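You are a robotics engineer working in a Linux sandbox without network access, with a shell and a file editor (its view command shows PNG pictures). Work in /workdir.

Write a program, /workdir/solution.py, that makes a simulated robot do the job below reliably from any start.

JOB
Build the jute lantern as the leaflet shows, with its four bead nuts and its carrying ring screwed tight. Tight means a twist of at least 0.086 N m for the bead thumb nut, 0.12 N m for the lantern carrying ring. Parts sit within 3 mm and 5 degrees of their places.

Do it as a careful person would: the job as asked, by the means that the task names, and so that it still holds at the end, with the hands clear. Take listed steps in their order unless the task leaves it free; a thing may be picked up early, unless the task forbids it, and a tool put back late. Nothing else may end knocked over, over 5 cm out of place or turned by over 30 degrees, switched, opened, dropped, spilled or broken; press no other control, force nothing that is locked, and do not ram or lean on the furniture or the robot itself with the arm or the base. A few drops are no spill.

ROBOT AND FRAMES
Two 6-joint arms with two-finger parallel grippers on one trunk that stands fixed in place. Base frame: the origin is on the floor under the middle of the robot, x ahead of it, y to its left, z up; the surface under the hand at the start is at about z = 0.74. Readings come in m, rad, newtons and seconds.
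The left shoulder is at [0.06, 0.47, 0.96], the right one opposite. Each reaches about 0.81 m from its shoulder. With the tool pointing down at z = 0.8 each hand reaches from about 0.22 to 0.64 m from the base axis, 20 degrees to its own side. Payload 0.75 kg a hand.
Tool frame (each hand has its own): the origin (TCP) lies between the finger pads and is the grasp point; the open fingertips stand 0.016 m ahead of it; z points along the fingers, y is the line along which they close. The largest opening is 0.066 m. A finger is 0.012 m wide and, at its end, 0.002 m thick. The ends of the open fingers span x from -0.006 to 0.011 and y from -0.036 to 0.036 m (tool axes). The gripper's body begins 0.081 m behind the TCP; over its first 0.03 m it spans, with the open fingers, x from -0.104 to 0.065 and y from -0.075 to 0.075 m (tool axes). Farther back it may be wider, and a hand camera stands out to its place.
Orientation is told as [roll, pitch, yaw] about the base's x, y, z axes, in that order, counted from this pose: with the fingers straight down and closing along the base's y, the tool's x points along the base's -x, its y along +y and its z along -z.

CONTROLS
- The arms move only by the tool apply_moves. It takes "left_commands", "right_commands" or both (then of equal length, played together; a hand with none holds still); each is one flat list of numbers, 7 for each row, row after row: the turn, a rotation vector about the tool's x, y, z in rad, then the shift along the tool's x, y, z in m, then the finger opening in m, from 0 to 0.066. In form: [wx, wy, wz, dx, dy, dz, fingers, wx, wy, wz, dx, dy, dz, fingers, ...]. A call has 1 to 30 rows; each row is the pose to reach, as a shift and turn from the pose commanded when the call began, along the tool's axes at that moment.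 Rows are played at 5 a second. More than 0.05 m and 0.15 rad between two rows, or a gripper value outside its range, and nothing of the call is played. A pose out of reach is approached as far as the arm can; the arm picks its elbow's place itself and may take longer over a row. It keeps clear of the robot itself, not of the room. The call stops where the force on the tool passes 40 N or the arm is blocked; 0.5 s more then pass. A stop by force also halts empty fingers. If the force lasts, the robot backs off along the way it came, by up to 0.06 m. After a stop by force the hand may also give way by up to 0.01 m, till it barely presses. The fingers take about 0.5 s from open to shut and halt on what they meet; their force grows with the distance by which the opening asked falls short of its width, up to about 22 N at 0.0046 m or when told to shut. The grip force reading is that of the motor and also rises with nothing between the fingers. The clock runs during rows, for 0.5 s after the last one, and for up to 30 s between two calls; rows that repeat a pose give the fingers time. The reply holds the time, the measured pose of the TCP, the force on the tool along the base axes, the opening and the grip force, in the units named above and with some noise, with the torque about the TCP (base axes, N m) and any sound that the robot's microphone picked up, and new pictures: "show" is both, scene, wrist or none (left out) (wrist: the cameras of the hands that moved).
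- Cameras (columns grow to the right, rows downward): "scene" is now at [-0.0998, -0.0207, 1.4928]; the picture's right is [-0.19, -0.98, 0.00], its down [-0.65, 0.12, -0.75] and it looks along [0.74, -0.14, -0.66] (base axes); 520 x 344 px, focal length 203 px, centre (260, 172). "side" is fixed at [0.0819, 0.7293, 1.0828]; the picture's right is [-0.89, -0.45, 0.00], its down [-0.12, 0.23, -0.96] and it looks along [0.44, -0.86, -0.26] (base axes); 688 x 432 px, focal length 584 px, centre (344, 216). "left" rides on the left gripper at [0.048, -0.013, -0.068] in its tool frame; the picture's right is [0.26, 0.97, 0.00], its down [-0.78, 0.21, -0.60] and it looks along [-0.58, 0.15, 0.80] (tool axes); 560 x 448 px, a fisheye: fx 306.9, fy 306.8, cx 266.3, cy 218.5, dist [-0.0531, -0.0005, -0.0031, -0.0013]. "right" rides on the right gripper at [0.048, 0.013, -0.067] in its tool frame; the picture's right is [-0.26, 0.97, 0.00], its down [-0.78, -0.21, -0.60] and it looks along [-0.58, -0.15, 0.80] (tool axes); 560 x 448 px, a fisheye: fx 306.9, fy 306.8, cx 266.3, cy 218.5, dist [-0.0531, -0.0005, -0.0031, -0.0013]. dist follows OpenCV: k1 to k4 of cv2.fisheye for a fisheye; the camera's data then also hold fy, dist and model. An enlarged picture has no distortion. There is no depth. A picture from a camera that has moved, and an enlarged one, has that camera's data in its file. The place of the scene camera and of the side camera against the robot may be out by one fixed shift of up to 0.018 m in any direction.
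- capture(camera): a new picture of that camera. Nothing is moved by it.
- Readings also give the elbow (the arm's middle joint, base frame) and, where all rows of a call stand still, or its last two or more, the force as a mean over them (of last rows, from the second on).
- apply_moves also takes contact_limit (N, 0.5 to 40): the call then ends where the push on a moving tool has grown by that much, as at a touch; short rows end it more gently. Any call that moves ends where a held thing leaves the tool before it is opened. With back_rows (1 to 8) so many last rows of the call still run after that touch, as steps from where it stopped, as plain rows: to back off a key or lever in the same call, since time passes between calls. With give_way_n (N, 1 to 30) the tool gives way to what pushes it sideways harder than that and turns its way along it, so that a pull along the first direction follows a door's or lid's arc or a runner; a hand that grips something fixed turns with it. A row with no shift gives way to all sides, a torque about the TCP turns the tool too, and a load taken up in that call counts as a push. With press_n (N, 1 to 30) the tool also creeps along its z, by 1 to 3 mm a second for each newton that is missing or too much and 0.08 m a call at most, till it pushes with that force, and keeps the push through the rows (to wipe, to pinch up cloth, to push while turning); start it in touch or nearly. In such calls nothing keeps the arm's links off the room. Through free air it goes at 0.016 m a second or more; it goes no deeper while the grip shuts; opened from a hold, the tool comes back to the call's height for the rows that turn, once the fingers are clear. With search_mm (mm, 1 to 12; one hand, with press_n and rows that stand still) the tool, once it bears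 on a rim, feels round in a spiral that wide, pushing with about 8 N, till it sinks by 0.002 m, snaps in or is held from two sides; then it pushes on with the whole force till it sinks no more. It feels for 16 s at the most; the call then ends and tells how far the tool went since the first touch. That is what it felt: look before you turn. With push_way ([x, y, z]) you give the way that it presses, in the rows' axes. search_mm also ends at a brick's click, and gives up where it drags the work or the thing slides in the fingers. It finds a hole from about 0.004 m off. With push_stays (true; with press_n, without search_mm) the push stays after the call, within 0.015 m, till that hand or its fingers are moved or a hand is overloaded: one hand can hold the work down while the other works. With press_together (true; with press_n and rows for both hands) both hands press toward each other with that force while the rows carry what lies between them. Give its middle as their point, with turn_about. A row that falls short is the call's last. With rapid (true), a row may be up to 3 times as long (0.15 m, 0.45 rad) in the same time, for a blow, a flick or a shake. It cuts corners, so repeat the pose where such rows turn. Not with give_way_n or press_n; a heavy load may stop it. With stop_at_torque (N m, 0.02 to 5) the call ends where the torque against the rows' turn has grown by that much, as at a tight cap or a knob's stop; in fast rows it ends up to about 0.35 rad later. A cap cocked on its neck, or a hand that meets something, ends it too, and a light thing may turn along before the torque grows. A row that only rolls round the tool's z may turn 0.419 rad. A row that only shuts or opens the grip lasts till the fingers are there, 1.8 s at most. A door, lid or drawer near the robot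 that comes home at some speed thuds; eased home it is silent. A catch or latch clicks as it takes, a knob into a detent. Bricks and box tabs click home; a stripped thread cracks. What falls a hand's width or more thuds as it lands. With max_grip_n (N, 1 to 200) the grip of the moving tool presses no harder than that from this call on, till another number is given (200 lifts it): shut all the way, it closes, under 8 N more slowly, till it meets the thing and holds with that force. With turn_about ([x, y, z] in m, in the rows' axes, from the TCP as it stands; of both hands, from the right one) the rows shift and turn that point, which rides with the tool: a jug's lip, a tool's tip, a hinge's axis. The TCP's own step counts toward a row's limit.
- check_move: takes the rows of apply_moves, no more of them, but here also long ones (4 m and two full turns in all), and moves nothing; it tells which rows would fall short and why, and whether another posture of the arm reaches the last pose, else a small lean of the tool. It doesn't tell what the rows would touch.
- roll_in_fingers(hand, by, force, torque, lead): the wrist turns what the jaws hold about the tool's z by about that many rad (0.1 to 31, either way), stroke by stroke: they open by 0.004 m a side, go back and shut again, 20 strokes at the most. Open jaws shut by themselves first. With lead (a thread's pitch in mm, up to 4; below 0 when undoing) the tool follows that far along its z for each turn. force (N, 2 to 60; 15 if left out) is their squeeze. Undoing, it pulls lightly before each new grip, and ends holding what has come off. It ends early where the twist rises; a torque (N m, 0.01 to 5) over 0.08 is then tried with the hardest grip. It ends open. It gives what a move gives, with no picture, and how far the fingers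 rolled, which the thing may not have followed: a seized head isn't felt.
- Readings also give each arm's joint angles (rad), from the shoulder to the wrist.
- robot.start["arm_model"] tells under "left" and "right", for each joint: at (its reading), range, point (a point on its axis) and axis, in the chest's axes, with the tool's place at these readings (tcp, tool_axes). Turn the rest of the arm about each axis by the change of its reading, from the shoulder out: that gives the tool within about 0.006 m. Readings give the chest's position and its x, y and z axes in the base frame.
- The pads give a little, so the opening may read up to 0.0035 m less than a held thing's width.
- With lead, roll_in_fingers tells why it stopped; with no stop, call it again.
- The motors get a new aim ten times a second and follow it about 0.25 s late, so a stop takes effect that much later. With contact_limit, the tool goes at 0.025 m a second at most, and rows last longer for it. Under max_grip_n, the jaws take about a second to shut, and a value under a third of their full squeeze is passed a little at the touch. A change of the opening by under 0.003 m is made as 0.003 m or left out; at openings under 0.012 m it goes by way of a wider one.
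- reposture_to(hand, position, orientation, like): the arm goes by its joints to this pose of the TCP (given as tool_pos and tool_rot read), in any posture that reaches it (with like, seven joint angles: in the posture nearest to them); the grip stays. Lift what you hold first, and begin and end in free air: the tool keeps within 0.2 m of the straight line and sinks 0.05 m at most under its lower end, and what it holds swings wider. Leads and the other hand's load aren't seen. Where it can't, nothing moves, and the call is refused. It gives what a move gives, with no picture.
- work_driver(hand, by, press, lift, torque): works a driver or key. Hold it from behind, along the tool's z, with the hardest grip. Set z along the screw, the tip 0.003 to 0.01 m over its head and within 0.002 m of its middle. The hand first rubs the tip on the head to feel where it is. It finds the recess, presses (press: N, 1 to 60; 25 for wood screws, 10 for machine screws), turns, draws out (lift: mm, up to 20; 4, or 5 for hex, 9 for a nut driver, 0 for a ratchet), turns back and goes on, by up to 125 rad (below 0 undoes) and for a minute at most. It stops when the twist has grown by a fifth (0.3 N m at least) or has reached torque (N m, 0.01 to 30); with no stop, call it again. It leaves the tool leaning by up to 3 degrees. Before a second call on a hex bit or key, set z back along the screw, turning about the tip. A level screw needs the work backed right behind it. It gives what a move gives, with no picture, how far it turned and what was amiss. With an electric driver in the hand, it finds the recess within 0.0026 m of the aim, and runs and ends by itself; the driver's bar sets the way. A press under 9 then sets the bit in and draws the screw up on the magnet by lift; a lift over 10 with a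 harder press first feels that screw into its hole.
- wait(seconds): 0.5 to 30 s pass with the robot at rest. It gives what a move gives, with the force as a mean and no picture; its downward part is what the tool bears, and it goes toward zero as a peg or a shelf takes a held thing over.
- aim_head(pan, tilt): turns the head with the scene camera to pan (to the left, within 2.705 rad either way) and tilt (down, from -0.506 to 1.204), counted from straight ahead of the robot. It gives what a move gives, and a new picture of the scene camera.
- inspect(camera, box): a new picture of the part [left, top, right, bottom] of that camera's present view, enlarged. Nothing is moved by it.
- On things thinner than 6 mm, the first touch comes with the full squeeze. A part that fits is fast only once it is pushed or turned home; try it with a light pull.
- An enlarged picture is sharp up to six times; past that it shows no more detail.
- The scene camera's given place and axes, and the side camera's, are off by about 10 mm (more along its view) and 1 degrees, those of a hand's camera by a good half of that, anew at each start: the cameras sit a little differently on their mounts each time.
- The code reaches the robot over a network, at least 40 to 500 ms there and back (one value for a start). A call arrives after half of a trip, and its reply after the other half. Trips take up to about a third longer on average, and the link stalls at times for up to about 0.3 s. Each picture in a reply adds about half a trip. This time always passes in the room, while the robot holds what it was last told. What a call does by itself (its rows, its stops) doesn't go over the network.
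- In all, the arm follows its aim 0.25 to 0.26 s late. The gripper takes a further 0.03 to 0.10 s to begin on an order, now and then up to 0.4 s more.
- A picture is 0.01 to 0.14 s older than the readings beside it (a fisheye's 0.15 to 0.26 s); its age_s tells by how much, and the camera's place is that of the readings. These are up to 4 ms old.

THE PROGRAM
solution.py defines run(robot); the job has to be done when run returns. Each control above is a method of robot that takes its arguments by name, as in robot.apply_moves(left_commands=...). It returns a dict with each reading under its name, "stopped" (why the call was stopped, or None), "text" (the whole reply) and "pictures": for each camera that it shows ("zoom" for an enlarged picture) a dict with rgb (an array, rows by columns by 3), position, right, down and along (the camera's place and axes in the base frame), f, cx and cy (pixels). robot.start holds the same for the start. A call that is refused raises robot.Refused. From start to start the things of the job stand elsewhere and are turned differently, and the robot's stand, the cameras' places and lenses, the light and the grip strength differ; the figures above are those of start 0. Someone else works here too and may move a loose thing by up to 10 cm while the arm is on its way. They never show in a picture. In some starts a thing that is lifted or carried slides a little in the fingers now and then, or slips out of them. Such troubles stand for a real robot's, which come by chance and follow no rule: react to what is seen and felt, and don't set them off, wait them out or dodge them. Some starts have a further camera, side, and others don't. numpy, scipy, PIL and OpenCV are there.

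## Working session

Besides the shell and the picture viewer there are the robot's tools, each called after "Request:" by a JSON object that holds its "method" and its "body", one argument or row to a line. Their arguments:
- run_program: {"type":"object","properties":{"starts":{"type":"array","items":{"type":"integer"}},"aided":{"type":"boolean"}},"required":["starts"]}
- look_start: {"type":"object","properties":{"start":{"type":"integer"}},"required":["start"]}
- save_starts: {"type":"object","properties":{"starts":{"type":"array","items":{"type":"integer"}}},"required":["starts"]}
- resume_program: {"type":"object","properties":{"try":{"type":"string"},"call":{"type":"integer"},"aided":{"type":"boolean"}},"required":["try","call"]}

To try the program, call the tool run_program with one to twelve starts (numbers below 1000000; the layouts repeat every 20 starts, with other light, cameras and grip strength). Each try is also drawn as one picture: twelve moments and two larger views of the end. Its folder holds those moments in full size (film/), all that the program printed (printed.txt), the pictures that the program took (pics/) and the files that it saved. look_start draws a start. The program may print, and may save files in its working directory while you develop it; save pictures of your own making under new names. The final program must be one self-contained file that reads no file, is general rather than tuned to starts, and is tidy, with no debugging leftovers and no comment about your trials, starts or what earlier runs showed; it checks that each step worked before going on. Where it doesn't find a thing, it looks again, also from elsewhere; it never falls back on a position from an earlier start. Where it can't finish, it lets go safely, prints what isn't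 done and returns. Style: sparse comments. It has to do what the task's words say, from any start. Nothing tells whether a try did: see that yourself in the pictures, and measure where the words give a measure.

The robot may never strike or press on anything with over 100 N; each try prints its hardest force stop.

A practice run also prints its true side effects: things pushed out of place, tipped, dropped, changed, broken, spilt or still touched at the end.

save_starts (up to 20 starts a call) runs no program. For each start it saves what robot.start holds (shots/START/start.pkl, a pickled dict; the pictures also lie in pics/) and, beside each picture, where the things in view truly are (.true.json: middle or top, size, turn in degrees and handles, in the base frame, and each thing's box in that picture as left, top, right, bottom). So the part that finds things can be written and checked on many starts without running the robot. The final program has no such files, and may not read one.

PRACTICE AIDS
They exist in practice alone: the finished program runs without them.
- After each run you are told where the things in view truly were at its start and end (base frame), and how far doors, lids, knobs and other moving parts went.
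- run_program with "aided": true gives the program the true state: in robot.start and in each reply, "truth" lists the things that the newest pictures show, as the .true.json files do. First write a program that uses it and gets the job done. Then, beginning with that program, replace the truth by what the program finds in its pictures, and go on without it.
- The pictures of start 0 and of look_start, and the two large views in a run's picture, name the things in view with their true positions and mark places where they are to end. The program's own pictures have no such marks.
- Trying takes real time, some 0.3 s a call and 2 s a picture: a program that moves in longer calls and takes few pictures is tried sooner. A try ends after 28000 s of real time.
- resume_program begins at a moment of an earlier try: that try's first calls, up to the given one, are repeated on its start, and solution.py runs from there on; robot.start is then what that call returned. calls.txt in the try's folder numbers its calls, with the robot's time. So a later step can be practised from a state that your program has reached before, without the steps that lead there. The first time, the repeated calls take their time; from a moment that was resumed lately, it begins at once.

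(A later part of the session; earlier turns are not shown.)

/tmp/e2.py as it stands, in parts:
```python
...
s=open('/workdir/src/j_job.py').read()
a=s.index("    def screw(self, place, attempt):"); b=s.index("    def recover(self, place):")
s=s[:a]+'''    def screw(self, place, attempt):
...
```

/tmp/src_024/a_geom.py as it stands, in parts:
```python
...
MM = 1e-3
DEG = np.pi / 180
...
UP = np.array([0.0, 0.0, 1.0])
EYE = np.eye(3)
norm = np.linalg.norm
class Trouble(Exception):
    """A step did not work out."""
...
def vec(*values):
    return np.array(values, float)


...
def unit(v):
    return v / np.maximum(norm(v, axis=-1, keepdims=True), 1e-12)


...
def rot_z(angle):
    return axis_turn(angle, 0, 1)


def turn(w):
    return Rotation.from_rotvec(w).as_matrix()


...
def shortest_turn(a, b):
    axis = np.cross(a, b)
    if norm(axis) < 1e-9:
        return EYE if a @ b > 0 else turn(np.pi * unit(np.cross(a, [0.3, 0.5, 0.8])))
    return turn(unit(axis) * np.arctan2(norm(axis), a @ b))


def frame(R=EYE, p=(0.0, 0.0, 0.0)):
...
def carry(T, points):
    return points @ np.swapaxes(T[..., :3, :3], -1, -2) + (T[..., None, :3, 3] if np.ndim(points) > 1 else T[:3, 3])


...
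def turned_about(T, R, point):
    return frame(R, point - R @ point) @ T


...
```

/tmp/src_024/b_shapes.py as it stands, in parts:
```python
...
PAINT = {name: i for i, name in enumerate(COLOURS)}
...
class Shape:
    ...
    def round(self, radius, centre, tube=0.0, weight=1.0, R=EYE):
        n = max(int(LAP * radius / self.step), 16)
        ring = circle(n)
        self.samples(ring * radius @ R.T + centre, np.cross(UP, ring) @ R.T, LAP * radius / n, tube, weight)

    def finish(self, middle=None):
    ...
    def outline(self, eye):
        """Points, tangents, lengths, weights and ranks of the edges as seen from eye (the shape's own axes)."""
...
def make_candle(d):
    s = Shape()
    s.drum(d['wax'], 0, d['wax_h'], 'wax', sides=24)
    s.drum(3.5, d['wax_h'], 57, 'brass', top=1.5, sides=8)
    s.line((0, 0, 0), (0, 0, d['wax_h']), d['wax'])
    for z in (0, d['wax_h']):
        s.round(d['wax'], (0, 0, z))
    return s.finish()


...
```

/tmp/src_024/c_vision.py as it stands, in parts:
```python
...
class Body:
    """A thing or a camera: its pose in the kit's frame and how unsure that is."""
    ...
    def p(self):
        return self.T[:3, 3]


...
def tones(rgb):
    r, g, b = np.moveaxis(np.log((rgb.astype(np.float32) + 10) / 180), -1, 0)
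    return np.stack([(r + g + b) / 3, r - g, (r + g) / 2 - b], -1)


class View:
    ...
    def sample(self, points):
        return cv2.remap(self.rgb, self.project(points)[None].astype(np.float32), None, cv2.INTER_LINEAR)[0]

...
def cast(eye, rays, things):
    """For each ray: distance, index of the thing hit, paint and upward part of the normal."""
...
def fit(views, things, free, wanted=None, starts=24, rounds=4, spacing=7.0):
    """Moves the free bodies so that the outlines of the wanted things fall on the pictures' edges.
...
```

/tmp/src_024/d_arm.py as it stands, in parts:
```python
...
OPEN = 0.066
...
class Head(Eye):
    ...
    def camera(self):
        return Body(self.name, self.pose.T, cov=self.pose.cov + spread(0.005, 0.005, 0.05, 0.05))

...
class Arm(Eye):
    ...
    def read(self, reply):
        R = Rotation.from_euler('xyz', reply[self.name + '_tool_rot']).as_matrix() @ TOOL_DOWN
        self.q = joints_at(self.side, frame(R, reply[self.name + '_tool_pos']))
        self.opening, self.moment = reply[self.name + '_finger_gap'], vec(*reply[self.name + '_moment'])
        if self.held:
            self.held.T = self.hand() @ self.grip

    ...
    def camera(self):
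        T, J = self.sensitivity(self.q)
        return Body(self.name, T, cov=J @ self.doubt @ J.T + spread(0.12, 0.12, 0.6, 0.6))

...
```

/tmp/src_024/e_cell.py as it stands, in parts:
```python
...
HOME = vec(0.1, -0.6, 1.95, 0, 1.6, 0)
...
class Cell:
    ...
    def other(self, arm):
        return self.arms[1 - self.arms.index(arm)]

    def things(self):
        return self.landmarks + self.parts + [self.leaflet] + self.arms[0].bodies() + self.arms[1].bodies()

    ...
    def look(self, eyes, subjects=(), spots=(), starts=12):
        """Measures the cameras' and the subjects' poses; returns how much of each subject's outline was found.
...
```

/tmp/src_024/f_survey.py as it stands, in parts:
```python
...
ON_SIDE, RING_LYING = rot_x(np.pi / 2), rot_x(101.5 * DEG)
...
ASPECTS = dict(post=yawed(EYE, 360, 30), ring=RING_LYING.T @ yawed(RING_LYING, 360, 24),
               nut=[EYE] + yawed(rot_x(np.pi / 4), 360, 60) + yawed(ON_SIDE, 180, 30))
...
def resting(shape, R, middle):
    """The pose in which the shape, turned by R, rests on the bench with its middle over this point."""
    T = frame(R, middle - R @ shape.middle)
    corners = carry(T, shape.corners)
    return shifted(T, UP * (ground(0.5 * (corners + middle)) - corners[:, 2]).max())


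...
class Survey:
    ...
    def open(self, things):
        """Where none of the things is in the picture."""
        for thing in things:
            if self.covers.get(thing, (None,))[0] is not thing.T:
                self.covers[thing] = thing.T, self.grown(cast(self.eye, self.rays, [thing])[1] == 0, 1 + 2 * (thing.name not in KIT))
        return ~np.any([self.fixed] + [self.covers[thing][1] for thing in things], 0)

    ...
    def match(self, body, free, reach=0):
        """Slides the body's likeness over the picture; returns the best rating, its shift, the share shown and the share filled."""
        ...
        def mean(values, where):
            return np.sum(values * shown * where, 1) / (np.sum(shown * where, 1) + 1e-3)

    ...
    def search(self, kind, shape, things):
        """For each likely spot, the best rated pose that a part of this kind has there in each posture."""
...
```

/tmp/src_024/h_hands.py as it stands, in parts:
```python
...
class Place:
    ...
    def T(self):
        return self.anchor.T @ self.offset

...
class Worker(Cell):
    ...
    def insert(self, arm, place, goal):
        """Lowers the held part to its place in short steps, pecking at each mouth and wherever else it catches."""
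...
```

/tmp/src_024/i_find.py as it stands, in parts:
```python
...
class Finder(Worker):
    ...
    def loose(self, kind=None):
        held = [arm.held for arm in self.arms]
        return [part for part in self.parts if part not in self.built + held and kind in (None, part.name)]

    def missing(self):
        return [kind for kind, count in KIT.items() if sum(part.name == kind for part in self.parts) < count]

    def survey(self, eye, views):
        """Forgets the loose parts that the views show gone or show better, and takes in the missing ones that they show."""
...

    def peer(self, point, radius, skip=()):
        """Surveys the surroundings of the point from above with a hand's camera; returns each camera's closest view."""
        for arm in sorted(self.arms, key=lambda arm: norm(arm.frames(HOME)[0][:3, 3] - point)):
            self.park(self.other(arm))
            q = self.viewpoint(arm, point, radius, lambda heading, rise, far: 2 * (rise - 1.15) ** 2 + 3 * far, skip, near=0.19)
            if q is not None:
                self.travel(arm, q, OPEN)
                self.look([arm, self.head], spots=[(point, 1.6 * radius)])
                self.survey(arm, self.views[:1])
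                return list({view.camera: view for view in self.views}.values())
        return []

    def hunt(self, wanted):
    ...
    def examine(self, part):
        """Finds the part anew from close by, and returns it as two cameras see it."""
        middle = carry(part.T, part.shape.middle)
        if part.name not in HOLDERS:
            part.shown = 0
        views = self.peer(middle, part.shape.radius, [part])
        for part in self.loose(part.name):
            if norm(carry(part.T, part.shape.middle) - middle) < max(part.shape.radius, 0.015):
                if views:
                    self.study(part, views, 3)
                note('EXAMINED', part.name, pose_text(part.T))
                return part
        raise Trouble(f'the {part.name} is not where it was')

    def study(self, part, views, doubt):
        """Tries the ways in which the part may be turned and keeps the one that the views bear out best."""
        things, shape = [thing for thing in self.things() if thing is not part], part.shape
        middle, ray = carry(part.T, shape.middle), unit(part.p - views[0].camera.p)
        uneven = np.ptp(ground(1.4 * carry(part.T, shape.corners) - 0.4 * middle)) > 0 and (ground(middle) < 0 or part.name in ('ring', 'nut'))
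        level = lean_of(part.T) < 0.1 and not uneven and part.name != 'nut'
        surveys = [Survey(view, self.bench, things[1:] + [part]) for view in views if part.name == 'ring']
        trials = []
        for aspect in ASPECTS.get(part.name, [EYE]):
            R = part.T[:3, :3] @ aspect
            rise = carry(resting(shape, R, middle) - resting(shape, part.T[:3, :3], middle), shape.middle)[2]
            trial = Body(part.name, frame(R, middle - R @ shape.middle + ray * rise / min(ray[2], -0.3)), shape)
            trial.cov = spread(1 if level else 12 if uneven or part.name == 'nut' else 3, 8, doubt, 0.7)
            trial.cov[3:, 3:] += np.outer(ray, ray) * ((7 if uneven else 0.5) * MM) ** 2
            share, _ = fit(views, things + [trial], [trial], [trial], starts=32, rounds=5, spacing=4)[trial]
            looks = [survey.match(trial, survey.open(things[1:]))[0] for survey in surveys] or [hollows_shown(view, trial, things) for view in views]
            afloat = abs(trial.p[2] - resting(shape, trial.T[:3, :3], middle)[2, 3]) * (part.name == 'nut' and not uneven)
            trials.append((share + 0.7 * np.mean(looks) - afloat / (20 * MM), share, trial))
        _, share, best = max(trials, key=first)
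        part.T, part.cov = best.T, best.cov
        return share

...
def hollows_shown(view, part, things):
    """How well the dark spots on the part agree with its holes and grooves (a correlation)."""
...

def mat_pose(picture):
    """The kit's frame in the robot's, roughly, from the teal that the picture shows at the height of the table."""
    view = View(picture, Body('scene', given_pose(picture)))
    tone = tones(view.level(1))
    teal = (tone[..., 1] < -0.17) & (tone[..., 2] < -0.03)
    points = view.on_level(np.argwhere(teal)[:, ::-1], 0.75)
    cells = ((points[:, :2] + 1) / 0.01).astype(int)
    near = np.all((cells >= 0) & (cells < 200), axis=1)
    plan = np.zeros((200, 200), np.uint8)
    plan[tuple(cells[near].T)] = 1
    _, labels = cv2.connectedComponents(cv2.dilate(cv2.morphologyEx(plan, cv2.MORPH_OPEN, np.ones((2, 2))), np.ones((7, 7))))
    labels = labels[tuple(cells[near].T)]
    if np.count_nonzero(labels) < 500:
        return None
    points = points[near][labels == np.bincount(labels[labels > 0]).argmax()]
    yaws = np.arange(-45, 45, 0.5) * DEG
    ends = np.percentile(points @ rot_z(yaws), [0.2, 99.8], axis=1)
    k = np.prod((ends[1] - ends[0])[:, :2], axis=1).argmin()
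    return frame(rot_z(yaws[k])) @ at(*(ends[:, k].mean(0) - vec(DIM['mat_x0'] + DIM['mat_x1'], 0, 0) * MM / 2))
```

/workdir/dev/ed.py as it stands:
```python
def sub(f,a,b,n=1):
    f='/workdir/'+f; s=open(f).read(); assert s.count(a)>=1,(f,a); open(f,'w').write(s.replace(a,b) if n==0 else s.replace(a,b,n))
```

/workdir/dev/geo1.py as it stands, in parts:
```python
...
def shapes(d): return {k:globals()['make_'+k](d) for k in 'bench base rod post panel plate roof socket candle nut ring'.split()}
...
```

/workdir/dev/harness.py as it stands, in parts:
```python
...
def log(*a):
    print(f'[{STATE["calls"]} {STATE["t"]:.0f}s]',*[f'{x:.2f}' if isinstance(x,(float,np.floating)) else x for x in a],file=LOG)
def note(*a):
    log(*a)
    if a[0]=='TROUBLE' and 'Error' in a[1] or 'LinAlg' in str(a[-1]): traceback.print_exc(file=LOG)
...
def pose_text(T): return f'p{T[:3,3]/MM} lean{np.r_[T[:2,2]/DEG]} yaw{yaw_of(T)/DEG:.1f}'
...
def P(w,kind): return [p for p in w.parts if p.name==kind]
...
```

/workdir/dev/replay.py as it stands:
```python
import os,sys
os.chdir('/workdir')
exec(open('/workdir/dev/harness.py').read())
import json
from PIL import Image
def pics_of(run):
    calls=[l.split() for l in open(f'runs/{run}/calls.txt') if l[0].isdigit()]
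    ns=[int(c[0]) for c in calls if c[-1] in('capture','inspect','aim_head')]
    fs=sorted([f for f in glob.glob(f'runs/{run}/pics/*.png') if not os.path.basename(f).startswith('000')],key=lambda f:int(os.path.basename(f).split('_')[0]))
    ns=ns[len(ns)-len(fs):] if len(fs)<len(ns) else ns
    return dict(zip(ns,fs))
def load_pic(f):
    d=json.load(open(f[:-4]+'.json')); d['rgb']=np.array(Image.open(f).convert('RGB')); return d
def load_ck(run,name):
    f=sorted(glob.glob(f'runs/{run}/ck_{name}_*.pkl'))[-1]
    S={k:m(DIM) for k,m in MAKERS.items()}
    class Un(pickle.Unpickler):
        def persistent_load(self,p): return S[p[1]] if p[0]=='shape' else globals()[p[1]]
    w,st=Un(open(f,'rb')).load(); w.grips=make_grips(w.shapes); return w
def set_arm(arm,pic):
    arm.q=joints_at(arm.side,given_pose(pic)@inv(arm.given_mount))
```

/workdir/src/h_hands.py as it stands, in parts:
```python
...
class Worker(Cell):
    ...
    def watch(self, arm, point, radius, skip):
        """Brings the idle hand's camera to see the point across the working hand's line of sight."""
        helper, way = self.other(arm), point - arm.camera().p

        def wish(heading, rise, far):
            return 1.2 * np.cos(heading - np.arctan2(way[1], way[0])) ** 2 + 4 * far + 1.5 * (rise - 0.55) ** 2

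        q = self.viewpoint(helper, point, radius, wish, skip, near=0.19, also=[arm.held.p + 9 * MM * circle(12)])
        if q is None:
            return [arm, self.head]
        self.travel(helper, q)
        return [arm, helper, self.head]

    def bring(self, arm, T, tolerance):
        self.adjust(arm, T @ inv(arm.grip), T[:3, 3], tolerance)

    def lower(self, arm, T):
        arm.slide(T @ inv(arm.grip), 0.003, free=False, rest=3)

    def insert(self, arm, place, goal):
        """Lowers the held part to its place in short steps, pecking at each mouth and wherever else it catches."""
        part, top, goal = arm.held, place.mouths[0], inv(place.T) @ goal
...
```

View /tmp/m.png

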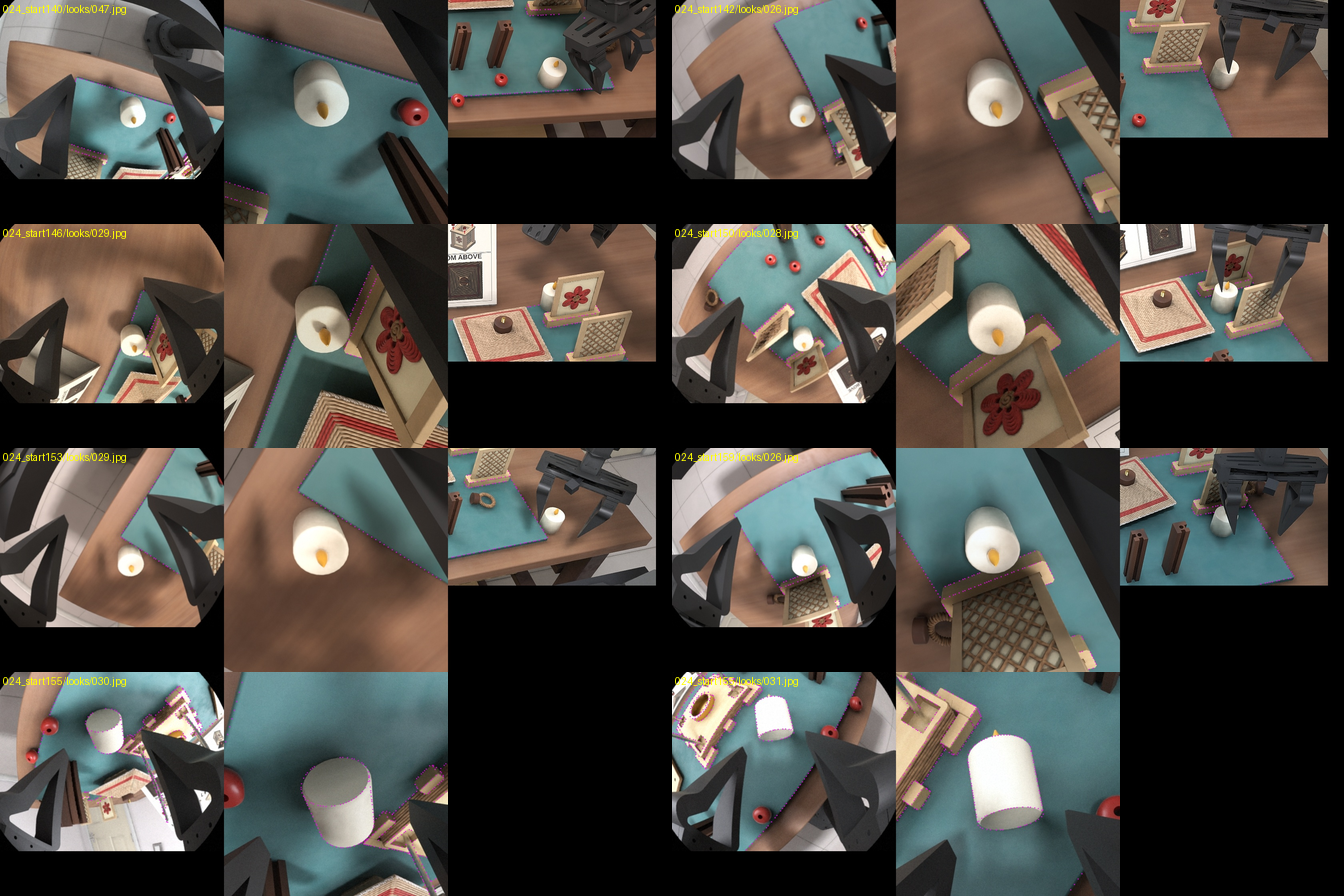

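```bash
cd /workdir; cat dev/ed.py; cat > /tmp/e1.py <<'E'
exec(open('/workdir/dev/ed.py').read())
sub('src/b_shapes.py','''        s.round(d['wax'], (0, 0, z))
    return s.finish()''','''        s.round(d['wax'], (0, 0, z))
    return s.finish(UP * d['wax_h'] / 2)''')
sub('src/i_find.py','''    def peer(self, point, radius, skip=()):
        """Surveys the surroundings of the point from above with a hand's camera; returns each camera's closest view."""
        for arm''','''    def hover(self, point, radius, skip):
        """Brings a hand's camera over the point if there is room, and returns the cameras that see it."""
        for arm''')
sub('src/i_find.py','''                self.look([arm, self.head], spots=[(point, 1.6 * radius)])
                self.survey(arm, self.views[:1])
                return list({view.camera: view for view in self.views}.values())
        return []
''','''                return [arm, self.head]
        return [self.head]

    def peer(self, point, radius, skip=()):
        """Surveys the surroundings of the point with a hand's camera; returns each camera's closest view."""
        eyes = self.hover(point, radius, skip)
        if len(eyes) == 1:
            return []
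        self.look(eyes, spots=[(point, 1.6 * radius)])
        self.survey(eyes[0], self.views[:1])
        return list({view.camera: view for view in self.views}.values())
''')
sub('src/i_find.py','''        for part in self.loose(part.name):
            if norm(carry(part.T, part.shape.middle) - middle) < max(part.shape.radius, 0.015):
                if views:
                    self.study(part, views, 3)
                note('EXAMINED', part.name, pose_text(part.T))
                return part
        raise Trouble(f'the {part.name} is not where it was')
''','''        for found in self.loose(part.name):
            if norm(carry(found.T, part.shape.middle) - middle) < max(part.shape.radius, 0.015):
                if views:
                    self.study(found, views, 3)
                note('EXAMINED', found.name, pose_text(found.T))
                return found
        # Glare may hide a part's colours and still leave its outline.
        if part.name not in self.missing() or self.study(part, views, 3) < 0.55:
            raise Trouble(f'the {part.name} is not where it was')
        note('KEPT', part.name, pose_text(part.T))
        self.parts.append(part)
        return part
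''')
sub('src/i_find.py','''        trials = []
        for aspect in ASPECTS.get(part.name, [EYE]):''','''        trials, candle = [], part.name == 'candle'
        for aspect in [EYE, turn(np.pi * part.T[2, :3])] if candle else ASPECTS.get(part.name, [EYE]):''')
sub('src/i_find.py','''            looks = [survey.match(trial, survey.open(things[1:]))[0] for survey in surveys] or [hollows_shown(view, trial, things) for view in views]
''','''            looks = [survey.match(trial, survey.open(things[1:]))[0] for survey in surveys]
            looks = looks or [(flame_shown if candle else hollows_shown)(view, trial, things) for view in views]
''')
sub('src/i_find.py','''def mat_pose(picture):''','''def flame_shown(view, candle, things):
    """Above zero where orange shows at the flame's place, below zero where it should and does not."""
    points = carry(candle.T, np.outer(np.linspace(43, 53, 8) * MM, UP))
    _, owner, paint, _ = cast(view.camera.p, unit(points - view.camera.p), [candle] + things)
    return np.mean(((owner == 0) & (paint == PAINT['brass'])) * ((tones(view.sample(points))[:, 2] > 0.55) - 0.4))


def mat_pose(picture):''')
E
python3 /tmp/e1.py; grep -n "finish(" src/b_shapes.py | grep -v "finish()"; grep -n "EXAMINED candle" -B9 runs/023_start127/log.txt runs/021_start115/log.txt runs/021_start107/log.txt| cut -c1-170; sed -n 25,45p runs/024_start157/log.txt | cut -c1-170
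```

```text
def sub(f,a,b,n=1):
    f='/workdir/'+f; s=open(f).read(); assert s.count(a)>=1,(f,a); open(f,'w').write(s.replace(a,b) if n==0 else s.replace(a,b,n))
71:    def finish(self, middle=None):
259:    return s.finish(UP * d['wax_h'] / 2)
294:    return s.finish(centre)
runs/023_start127/log.txt-71-[152 220s] look26 q=0.75 r[-0.01  0.   -0.   -0.15  0.    0.03] l[ 0.   -0.    0.    0.04 -0.1  -0.02] s[ 0.   -0.    0.   -0.14 -0.03  0.05]
runs/023_start127/log.txt-72-[152 220s]     socket 0.84/499 p[-0.02  0.33 12.17] lean[ 0.09 -0.27] yaw-95.9 d [-0.21  0.35  0.   -0.06  0.25 -0.09]
runs/023_start127/log.txt-73-[152 220s] PLACED socket 0.84 0.37 0.16 0.29
runs/023_start127/log.txt-74-[152 220s] CHECKPOINT 1
runs/023_start127/log.txt-75-[152 220s] STEP 1 candle
runs/023_start127/log.txt-76-[158 240s] look27 q=0.72 s[-0.    0.   -0.    0.02  0.01  0.01] base [ 0.03  0.03 -0.04] 0.0s
runs/023_start127/log.txt-77-[163 250s] look28 q=0.71 r[ 0.07 -0.01  0.05 -0.03  0.25 -0.47] s[ 0.   -0.    0.   -0.02 -0.1   0.01] base [ 0.04  0.02 -0.  ] 0.1s
runs/023_start127/log.txt-78-[163 250s] GONE candle [ 167.33 -259.81    6.85] 1.00 0.83
runs/023_start127/log.txt-79-[164 250s] FOUND candle 0.78 0.70 1.00 p[ 139.03 -270.37   -5.37] lean[18.15 -0.19] yaw-0.0
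runs/023_start127/log.txt:80:[164 250s] EXAMINED candle p[ 139.16 -270.67   -3.76] lean[18.69 -0.68] yaw0.0
--
runs/021_start115/log.txt-71-[159 325s] look25 q=0.78 r[0.   0.01 0.   0.02 0.   0.02] l[-0.01 -0.01 -0.   -0.01  0.02 -0.02] s[ 0.   -0.01  0.   -0.14 -0.03 -0.12] base 
runs/021_start115/log.txt-72-[159 325s]     socket 0.84/559 p[-0.86 -0.68 12.15] lean[ 0.11 -0.05] yaw1.1 d [-0.52 -2.81 -0.01 -0.27 -0.17 -1.26]
runs/021_start115/log.txt-73-[159 325s] PLACED socket 0.84 0.73 0.13 0.12
runs/021_start115/log.txt-74-[159 325s] CHECKPOINT 1
runs/021_start115/log.txt-75-[159 325s] STEP 1 candle
runs/021_start115/log.txt-76-[165 350s] look26 q=0.71 s[-0.   -0.    0.   -0.02 -0.02 -0.04] base [ 0.01 -0.2  -0.33] 0.1s
runs/021_start115/log.txt-77-[170 361s] look27 q=0.79 r[-0.07  0.05  0.01  0.31 -0.25 -0.62] s[ 0.   -0.01  0.01 -0.06 -0.11 -0.1 ] base [ 0.01 -0.2  -0.33] 0.2s
runs/021_start115/log.txt-78-[170 361s] GONE candle [ 188.11 -298.25   11.22] 1.00 1.00
runs/021_start115/log.txt-79-[171 361s] FOUND candle 0.68 0.73 1.00 p[ 154.18 -296.23    8.72] lean[57.12 -4.39] yaw85.7
runs/021_start115/log.txt:80:[171 361s] EXAMINED candle p[ 154.87 -296.34    8.19] lean[57.11 -4.32] yaw85.7
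--
runs/021_start107/log.txt-71-[153 295s] look26 q=0.76 r[-0.03  0.    0.01  0.17 -0.1   0.07] l[ 0.01  0.   -0.    0.01 -0.11  0.02] s[-0.   -0.   -0.   -0.05  0.03  0.07]
runs/021_start107/log.txt-72-[153 295s]     socket 0.83/482 p[ 0.45 -0.56 12.12] lean[-0.05 -0.15] yaw-96.0 d [ 0.01  0.08  0.    0.12 -0.33 -0.08]
runs/021_start107/log.txt-73-[153 295s] PLACED socket 0.83 0.42 0.08 0.16
runs/021_start107/log.txt-74-[153 295s] CHECKPOINT 1
runs/021_start107/log.txt-75-[153 295s] STEP 1 candle
runs/021_start107/log.txt-76-[159 318s] look27 q=0.71 s[-0.    0.   -0.    0.03  0.    0.02] base [ 0.04  0.44 -0.12] 0.1s
runs/021_start107/log.txt-77-[164 330s] look28 q=0.67 r[-0.05  0.01 -0.22 -0.46  0.09 -0.61] s[ 0.   -0.    0.   -0.01 -0.14  0.02] base [ 0.05  0.38 -0.08] 0.2s
runs/021_start107/log.txt-78-[164 330s] GONE candle [ 144.23 -293.53    7.87] 1.00 0.94
runs/021_start107/log.txt-79-[165 330s] FOUND candle 0.82 0.68 1.00 p[ 139.4  -271.53   -5.22] lean[18.43  0.33] yaw-0.0
runs/021_start107/log.txt:80:[165 330s] EXAMINED candle p[ 139.62 -271.25   -3.59] lean[18.8   0.54] yaw-0.0
[38 30s] look6 q=0.81 r[ 0.09 -0.15  0.16  0.23  0.02 -0.38] base [0.01 0.18 0.  ] 0.1s
[42 34s] look7 q=0.78 r[ 0.04  0.06 -0.01  0.07 -0.17  0.17] base [-0.01  0.16 -0.02] 0.1s
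[46 41s] look8 q=0.79 r[-0.03 -0.06 -0.01  0.06 -0.25  0.02] base [-0.02  0.19  0.02] 0.1s
[50 52s] LOCK left 1 0.66
[51 52s] look9 q=0.73 l[-1.25  0.41  2.11 -7.81  2.07  8.41] base [-0.03  0.22 -0.03] 0.2s
[54 56s] LOCK left 1 0.62
[55 56s] look10 q=0.68 l[ 0.09 -0.09 -0.01  1.63 -0.38  0.62] base [-0.03  0.23 -0.  ] 0.1s
[58 63s] LOCK left 1 0.72
[59 63s] look11 q=0.77 l[-0.2   0.47  0.07  1.35 -0.5  -0.63] base [-0.02  0.18 -0.01] 0.2s
[63 68s] look12 q=0.76 l[-0.06  0.06 -0.08 -0.15  0.4  -0.01] base [ 0.01  0.16 -0.04] 0.1s
[67 74s] look13 q=0.78 l[-0.02  0.02  0.06  0.3   0.15 -0.22] base [ 0.03  0.17 -0.07] 0.1s
[69 79s] CHECKPOINT 0
[69 79s] STEP 0 socket
[71 79s] look14 q=0.76 s[ 0.01  0.01  0.    0.08 -0.15  0.05] base [ 0.03  0.18 -0.05] 0.0s
[75 85s] look15 q=0.62 l[-0.18  0.18 -0.04 -1.11 -0.46 -0.3 ] s[-0.    0.02 -0.01  0.26  0.12  0.2 ] base [ 0.03  0.18 -0.05] 0.1s
[75 85s] GONE socket [-142.7   367.45   -0.44] 1.00 0.98
[76 85s] FOUND socket 0.84 0.77 1.00 p[-143.15  366.13   -0.43] lean[-0.44  0.5 ] yaw-0.0
[76 85s] EXAMINED socket p[-143.47  366.54    0.39] lean[-0.14  0.28] yaw-0.1
[76 85s] PLAN socket 0.97 pick left
[80 97s] look16 q=0.85 l[ 0.11 -0.01 -0.01 -0.04  0.88  0.36] base [ 0.03  0.18 -0.05] 0.1s
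[80 97s]     socket 0.13/349 p[-144.13  366.79   -0.49] lean[-0.12  0.51] yaw113.9 d [-0.23  0.02 -0.01 -0.66  0.25 -0.87]
```

```bash
cd /workdir; cat > /tmp/c1.py <<'E'
exec(open('/workdir/dev/replay.py').read())
import re
def views_at(w,P,call):
    calls=[call]
    while calls[0]-1 in P: calls.insert(0,calls[0]-1)
    pics=[load_pic(P[c]) for c in calls]; arm=[a for a in w.arms if P[calls[0]].endswith(a.name+'.png')][0]
    set_arm(arm,pics[0]); arm.opening=OPEN; w.other(arm).q=HOME
    cams=[arm.camera(),w.head.camera()]; views=[View(p,cams[k==len(pics)-1]) for k,p in enumerate(pics)]
    fit(views,w.things(),cams,w.landmarks)
    return list({v.camera:v for v in views}.values())
def parse(l):
    m=re.search(r'p\[(.*?)\] lean\[(.*?)\]',l); z=np.array(m[2].split(),float)*DEG; z=np.r_[z,np.sqrt(max(1-z@z,0))]
    return frame(shortest_turn(UP,unit(z)),np.array(m[1].split(),float)*MM)
for run in ['024_start155','021_start115','017_start75','023_start127','021_start107']+[r[5:] for r in sorted(glob.glob('runs/024_start1[45]*'))]:
    L=open(f'runs/{run}/log.txt').read().split('\n'); ii=[i for i,l in enumerate(L) if 'EXAMINED candle' in l]
    if not ii: continue
    i=ii[0]; look=[l for l in L[:i] if ' look' in l][-1]; w=load_ck(run,'1'); P=pics_of(run)
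    w.parts=[p for p in w.parts if p.name!='candle']
    views=views_at(w,P,int(look[1:].split()[0])); T=parse(L[i])
    c=Body('candle',T,w.shapes['candle']); mid=carry(T,c.shape.middle); f=Body('candle',turned_about(T,rot_z(np.pi),mid),c.shape)
    pts=carry(T, np.outer(np.linspace(43, 53, 8) * MM, UP))
    print(run,'as logged',[round(flame_shown(v,c,w.things()),2) for v in views],'flipped',[round(flame_shown(v,f,w.things()),2) for v in views],tones(views[0].sample(pts))[:,2])
    for b in c,f: print('    ',round(w.study(b,views,3),2),pose_text(b.T))
run='024_start157'; L=open(f'runs/{run}/log.txt').read().split('\n'); w=load_ck(run,'0'); P=pics_of(run); w.parts=[p for p in w.parts if p.name!='socket']
for i,l in enumerate(L):
    if 'GONE socket' in l and (' l[' in L[i-1] or ' r[' in L[i-1]):
        views=views_at(w,P,int(l[1:].split()[0])); p=np.array(re.search(r'socket \[(.*?)\]',l)[1].split(),float)*MM
        out=[]
        for kind,q in [('socket',p)]+[(k,vec(-.143,.367,0)) for k in ('socket','candle','nut','ring')]:
            b=Body(kind,resting(w.shapes[kind],RING_LYING if kind=='ring' else EYE,q),w.shapes[kind]); out.append(f'{kind} {w.study(b,views,3):.2f} {b.p/MM}')
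        print(l,out)
E
OPENBLAS_NUM_THREADS=1 python3 /tmp/c1.py 2>&1 | sed 's/np.float64//g' | cut -c1-330
```

```text
024_start155 as logged [(-0.4), (-0.4)] flipped [(0.0), (0.0)] [0.14 0.13 0.14 0.12 0.12 0.12 0.13 0.18]
     0.74 p[ 155.32 -296.56    7.66] lean[57.12 -4.13] yaw-179.9
     0.71 p[ 154.46 -296.29    8.57] lean[57.12 -4.26] yaw180.0
Traceback (most recent call last):
  File "/tmp/c1.py", line 19, in <module>
    views=views_at(w,P,int(look[1:].split()[0])); T=parse(L[i])
  File "/tmp/c1.py", line 6, in views_at
    pics=[load_pic(P[c]) for c in calls]; arm=[a for a in w.arms if P[calls[0]].endswith(a.name+'.png')][0]
                   ~^^^
KeyError: 170
```

```bash
cd /workdir; ls runs/021_start115/pics | wc -l; df -h /workdir | tail -1; sed -i "s/'021_start115','017_start75',//; s/,'021_start107'//" /tmp/c1.py; OPENBLAS_NUM_THREADS=1 python3 /tmp/c1.py 2>&1 | sed 's/np.float64//g' | cut -c1-330
```

```text
0
/dev/vda        252G   11G   71G  14% /
024_start155 as logged [(-0.4), (-0.4)] flipped [(0.0), (0.0)] [0.14 0.13 0.14 0.12 0.12 0.12 0.13 0.18]
     0.74 p[ 155.32 -296.56    7.66] lean[57.12 -4.13] yaw-179.9
     0.71 p[ 154.46 -296.29    8.57] lean[57.12 -4.26] yaw180.0
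023_start127 as logged [(0.6), (0.6)] flipped [(-0.4), (-0.4)] [0.97 0.97 0.95 0.93 1.03 1.02 1.1  1.04]
     0.74 p[ 139.05 -270.7    -3.82] lean[18.71 -0.65] yaw-0.0
     0.74 p[ 139.06 -270.7    -3.81] lean[18.73 -0.69] yaw-0.0
024_start140 as logged [(0.6), (0.6)] flipped [(0.6), (0.6)] [0.81 0.82 0.88 0.91 0.9  0.89 0.88 0.93]
     0.77 p[-167.56 -285.04   -0.09] lean[-0.61 -0.24] yaw-179.8
     0.77 p[-167.56 -285.04   -0.09] lean[-0.61 -0.24] yaw-179.8
024_start142 as logged [(0.6), (0.0)] flipped [(0.6), (0.0)] [0.88 0.93 0.97 0.98 1.01 1.03 1.05 1.05]
     0.77 p[ -49.49 -413.84   -9.18] lean[-0.74  0.28] yaw-180.0
     0.77 p[ -49.49 -413.84   -9.18] lean[-0.74  0.28] yaw-180.0
024_start146 as logged [(0.6), (0.6)] flipped [(0.6), (0.6)] [0.98 0.99 1.01 1.08 1.09 1.14 1.09 1.07]
     0.64 p[ 120.38 -313.71   -1.95] lean[-0.63  1.16] yaw-0.0
     0.64 p[ 120.38 -313.72   -1.95] lean[-0.63  1.16] yaw-0.1
024_start149 as logged [(0.6), (0.6)] flipped [(0.6), (0.6)] [1.02 1.   1.02 1.06 1.04 1.02 1.03 1.08]
     0.71 p[-129.52 -260.11    0.14] lean[-1.12 -0.26] yaw-0.0
     0.71 p[-129.52 -260.11    0.14] lean[-1.12 -0.26] yaw-0.0
024_start150 as logged [(0.6), (0.6)] flipped [(0.6), (0.6)] [0.96 1.01 1.04 1.04 1.07 1.1  1.11 1.11]
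     0.82 p[  40.69 -310.55   -0.91] lean[-0.41  0.41] yaw0.0
     0.82 p[  40.69 -310.55   -0.91] lean[-0.41  0.41] yaw0.0
024_start153 as logged [(0.6), (0.6)] flipped [(0.6), (0.6)] [0.97 1.   1.02 1.03 1.02 1.02 1.04 1.02]
     0.83 p[-157.75 -410.67   -9.85] lean[-0.66  0.63] yaw-180.0
     0.83 p[-157.75 -410.66   -9.85] lean[-0.66  0.63] yaw-180.0
024_start155 as logged [(-0.4), (-0.4)] flipped [(0.0), (0.0)] [0.14 0.13 0.14 0.12 0.12 0.12 0.13 0.18]
     0.74 p[ 155.32 -296.56    7.66] lean[57.12 -4.13] yaw-179.9
     0.71 p[ 154.46 -296.29    8.57] lean[57.12 -4.26] yaw180.0
024_start158 as logged [(0.6), (0.6)] flipped [(0.6), (0.6)] [0.92 0.96 0.94 0.96 0.98 0.96 1.02 1.01]
     0.79 p[  36.69 -338.82   -1.09] lean[-0.29  0.43] yaw179.9
     0.79 p[  36.69 -338.82   -1.09] lean[-0.29  0.43] yaw179.9
024_start159 as logged [(0.6), (0.0)] flipped [(0.6), (0.0)] [0.85 0.87 0.9  0.91 0.95 0.97 0.98 1.  ]
     0.79 p[ -69.27 -317.37   -0.45] lean[-0.95  0.15] yaw-0.0
     0.79 p[ -69.27 -317.37   -0.45] lean[-0.95  0.15] yaw-0.0
[75 85s] GONE socket [-142.7   367.45   -0.44] 1.00 0.98 ['socket 0.79 [-143.47  366.56    0.49]', 'socket 0.79 [-143.47  366.57    0.49]', 'candle 0.10 [-147.94  369.8    -0.1 ]', 'nut 0.07 [-142.36  367.27   10.58]', 'ring 0.19 [-151.78  395.94   14.04]']
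[89 110s] GONE socket [-118.48  297.35   -0.33] 1.00 0.99 ['socket 0.78 [-118.45  297.46   -0.42]', 'socket 0.14 [-144.74  368.45   -0.  ]', 'candle 0.05 [-142.51  367.18    0.02]', 'nut 0.00 [-144.08  365.85   10.29]', 'ring 0.18 [-162.67  389.35   14.74]']
[98 122s] GONE socket [-118.43  297.38   -0.33] 1.00 0.99 ['socket 0.78 [-118.05  297.48   -0.76]', 'socket 0.11 [-144.51  368.46   -0.03]', 'candle 0.05 [-144.94  366.82   -0.07]', 'nut 0.00 [-144.25  365.78   10.49]', 'ring 0.24 [-163.88  392.28   13.96]']
[107 135s] GONE socket [-118.42  297.4    -0.33] 1.00 0.99 ['socket 0.79 [-118.38  297.46   -0.42]', 'socket 0.11 [-143.37  365.55    0.  ]', 'candle 0.07 [-141.79  368.07    0.08]', 'nut 0.00 [-144.03  365.78   10.29]', 'ring 0.24 [-162.1   390.6    14.68]']
[116 148s] GONE socket [-118.41  297.4    -0.33] 1.00 0.99 ['socket 0.78 [-118.45  297.46   -0.29]', 'socket 0.11 [-144.21  366.45   -0.13]', 'candle 0.04 [-141.74  365.82    0.02]', 'nut 0.00 [-144.1   365.87   10.29]', 'ring 0.14 [-153.42  398.07   14.29]']
[125 161s] GONE socket [-118.4   297.41   -0.33] 1.00 0.99 ['socket 0.78 [-118.38  297.41   -0.4 ]', 'socket 0.12 [-143.55  369.89    0.02]', 'candle 0.05 [-145.48  367.34   -0.08]', 'nut 0.00 [-144.18  365.78   10.49]', 'ring 0.28 [-163.36  392.04   13.99]']ls: cannot access 'runs/021_start115/pics': No such file or directory
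```

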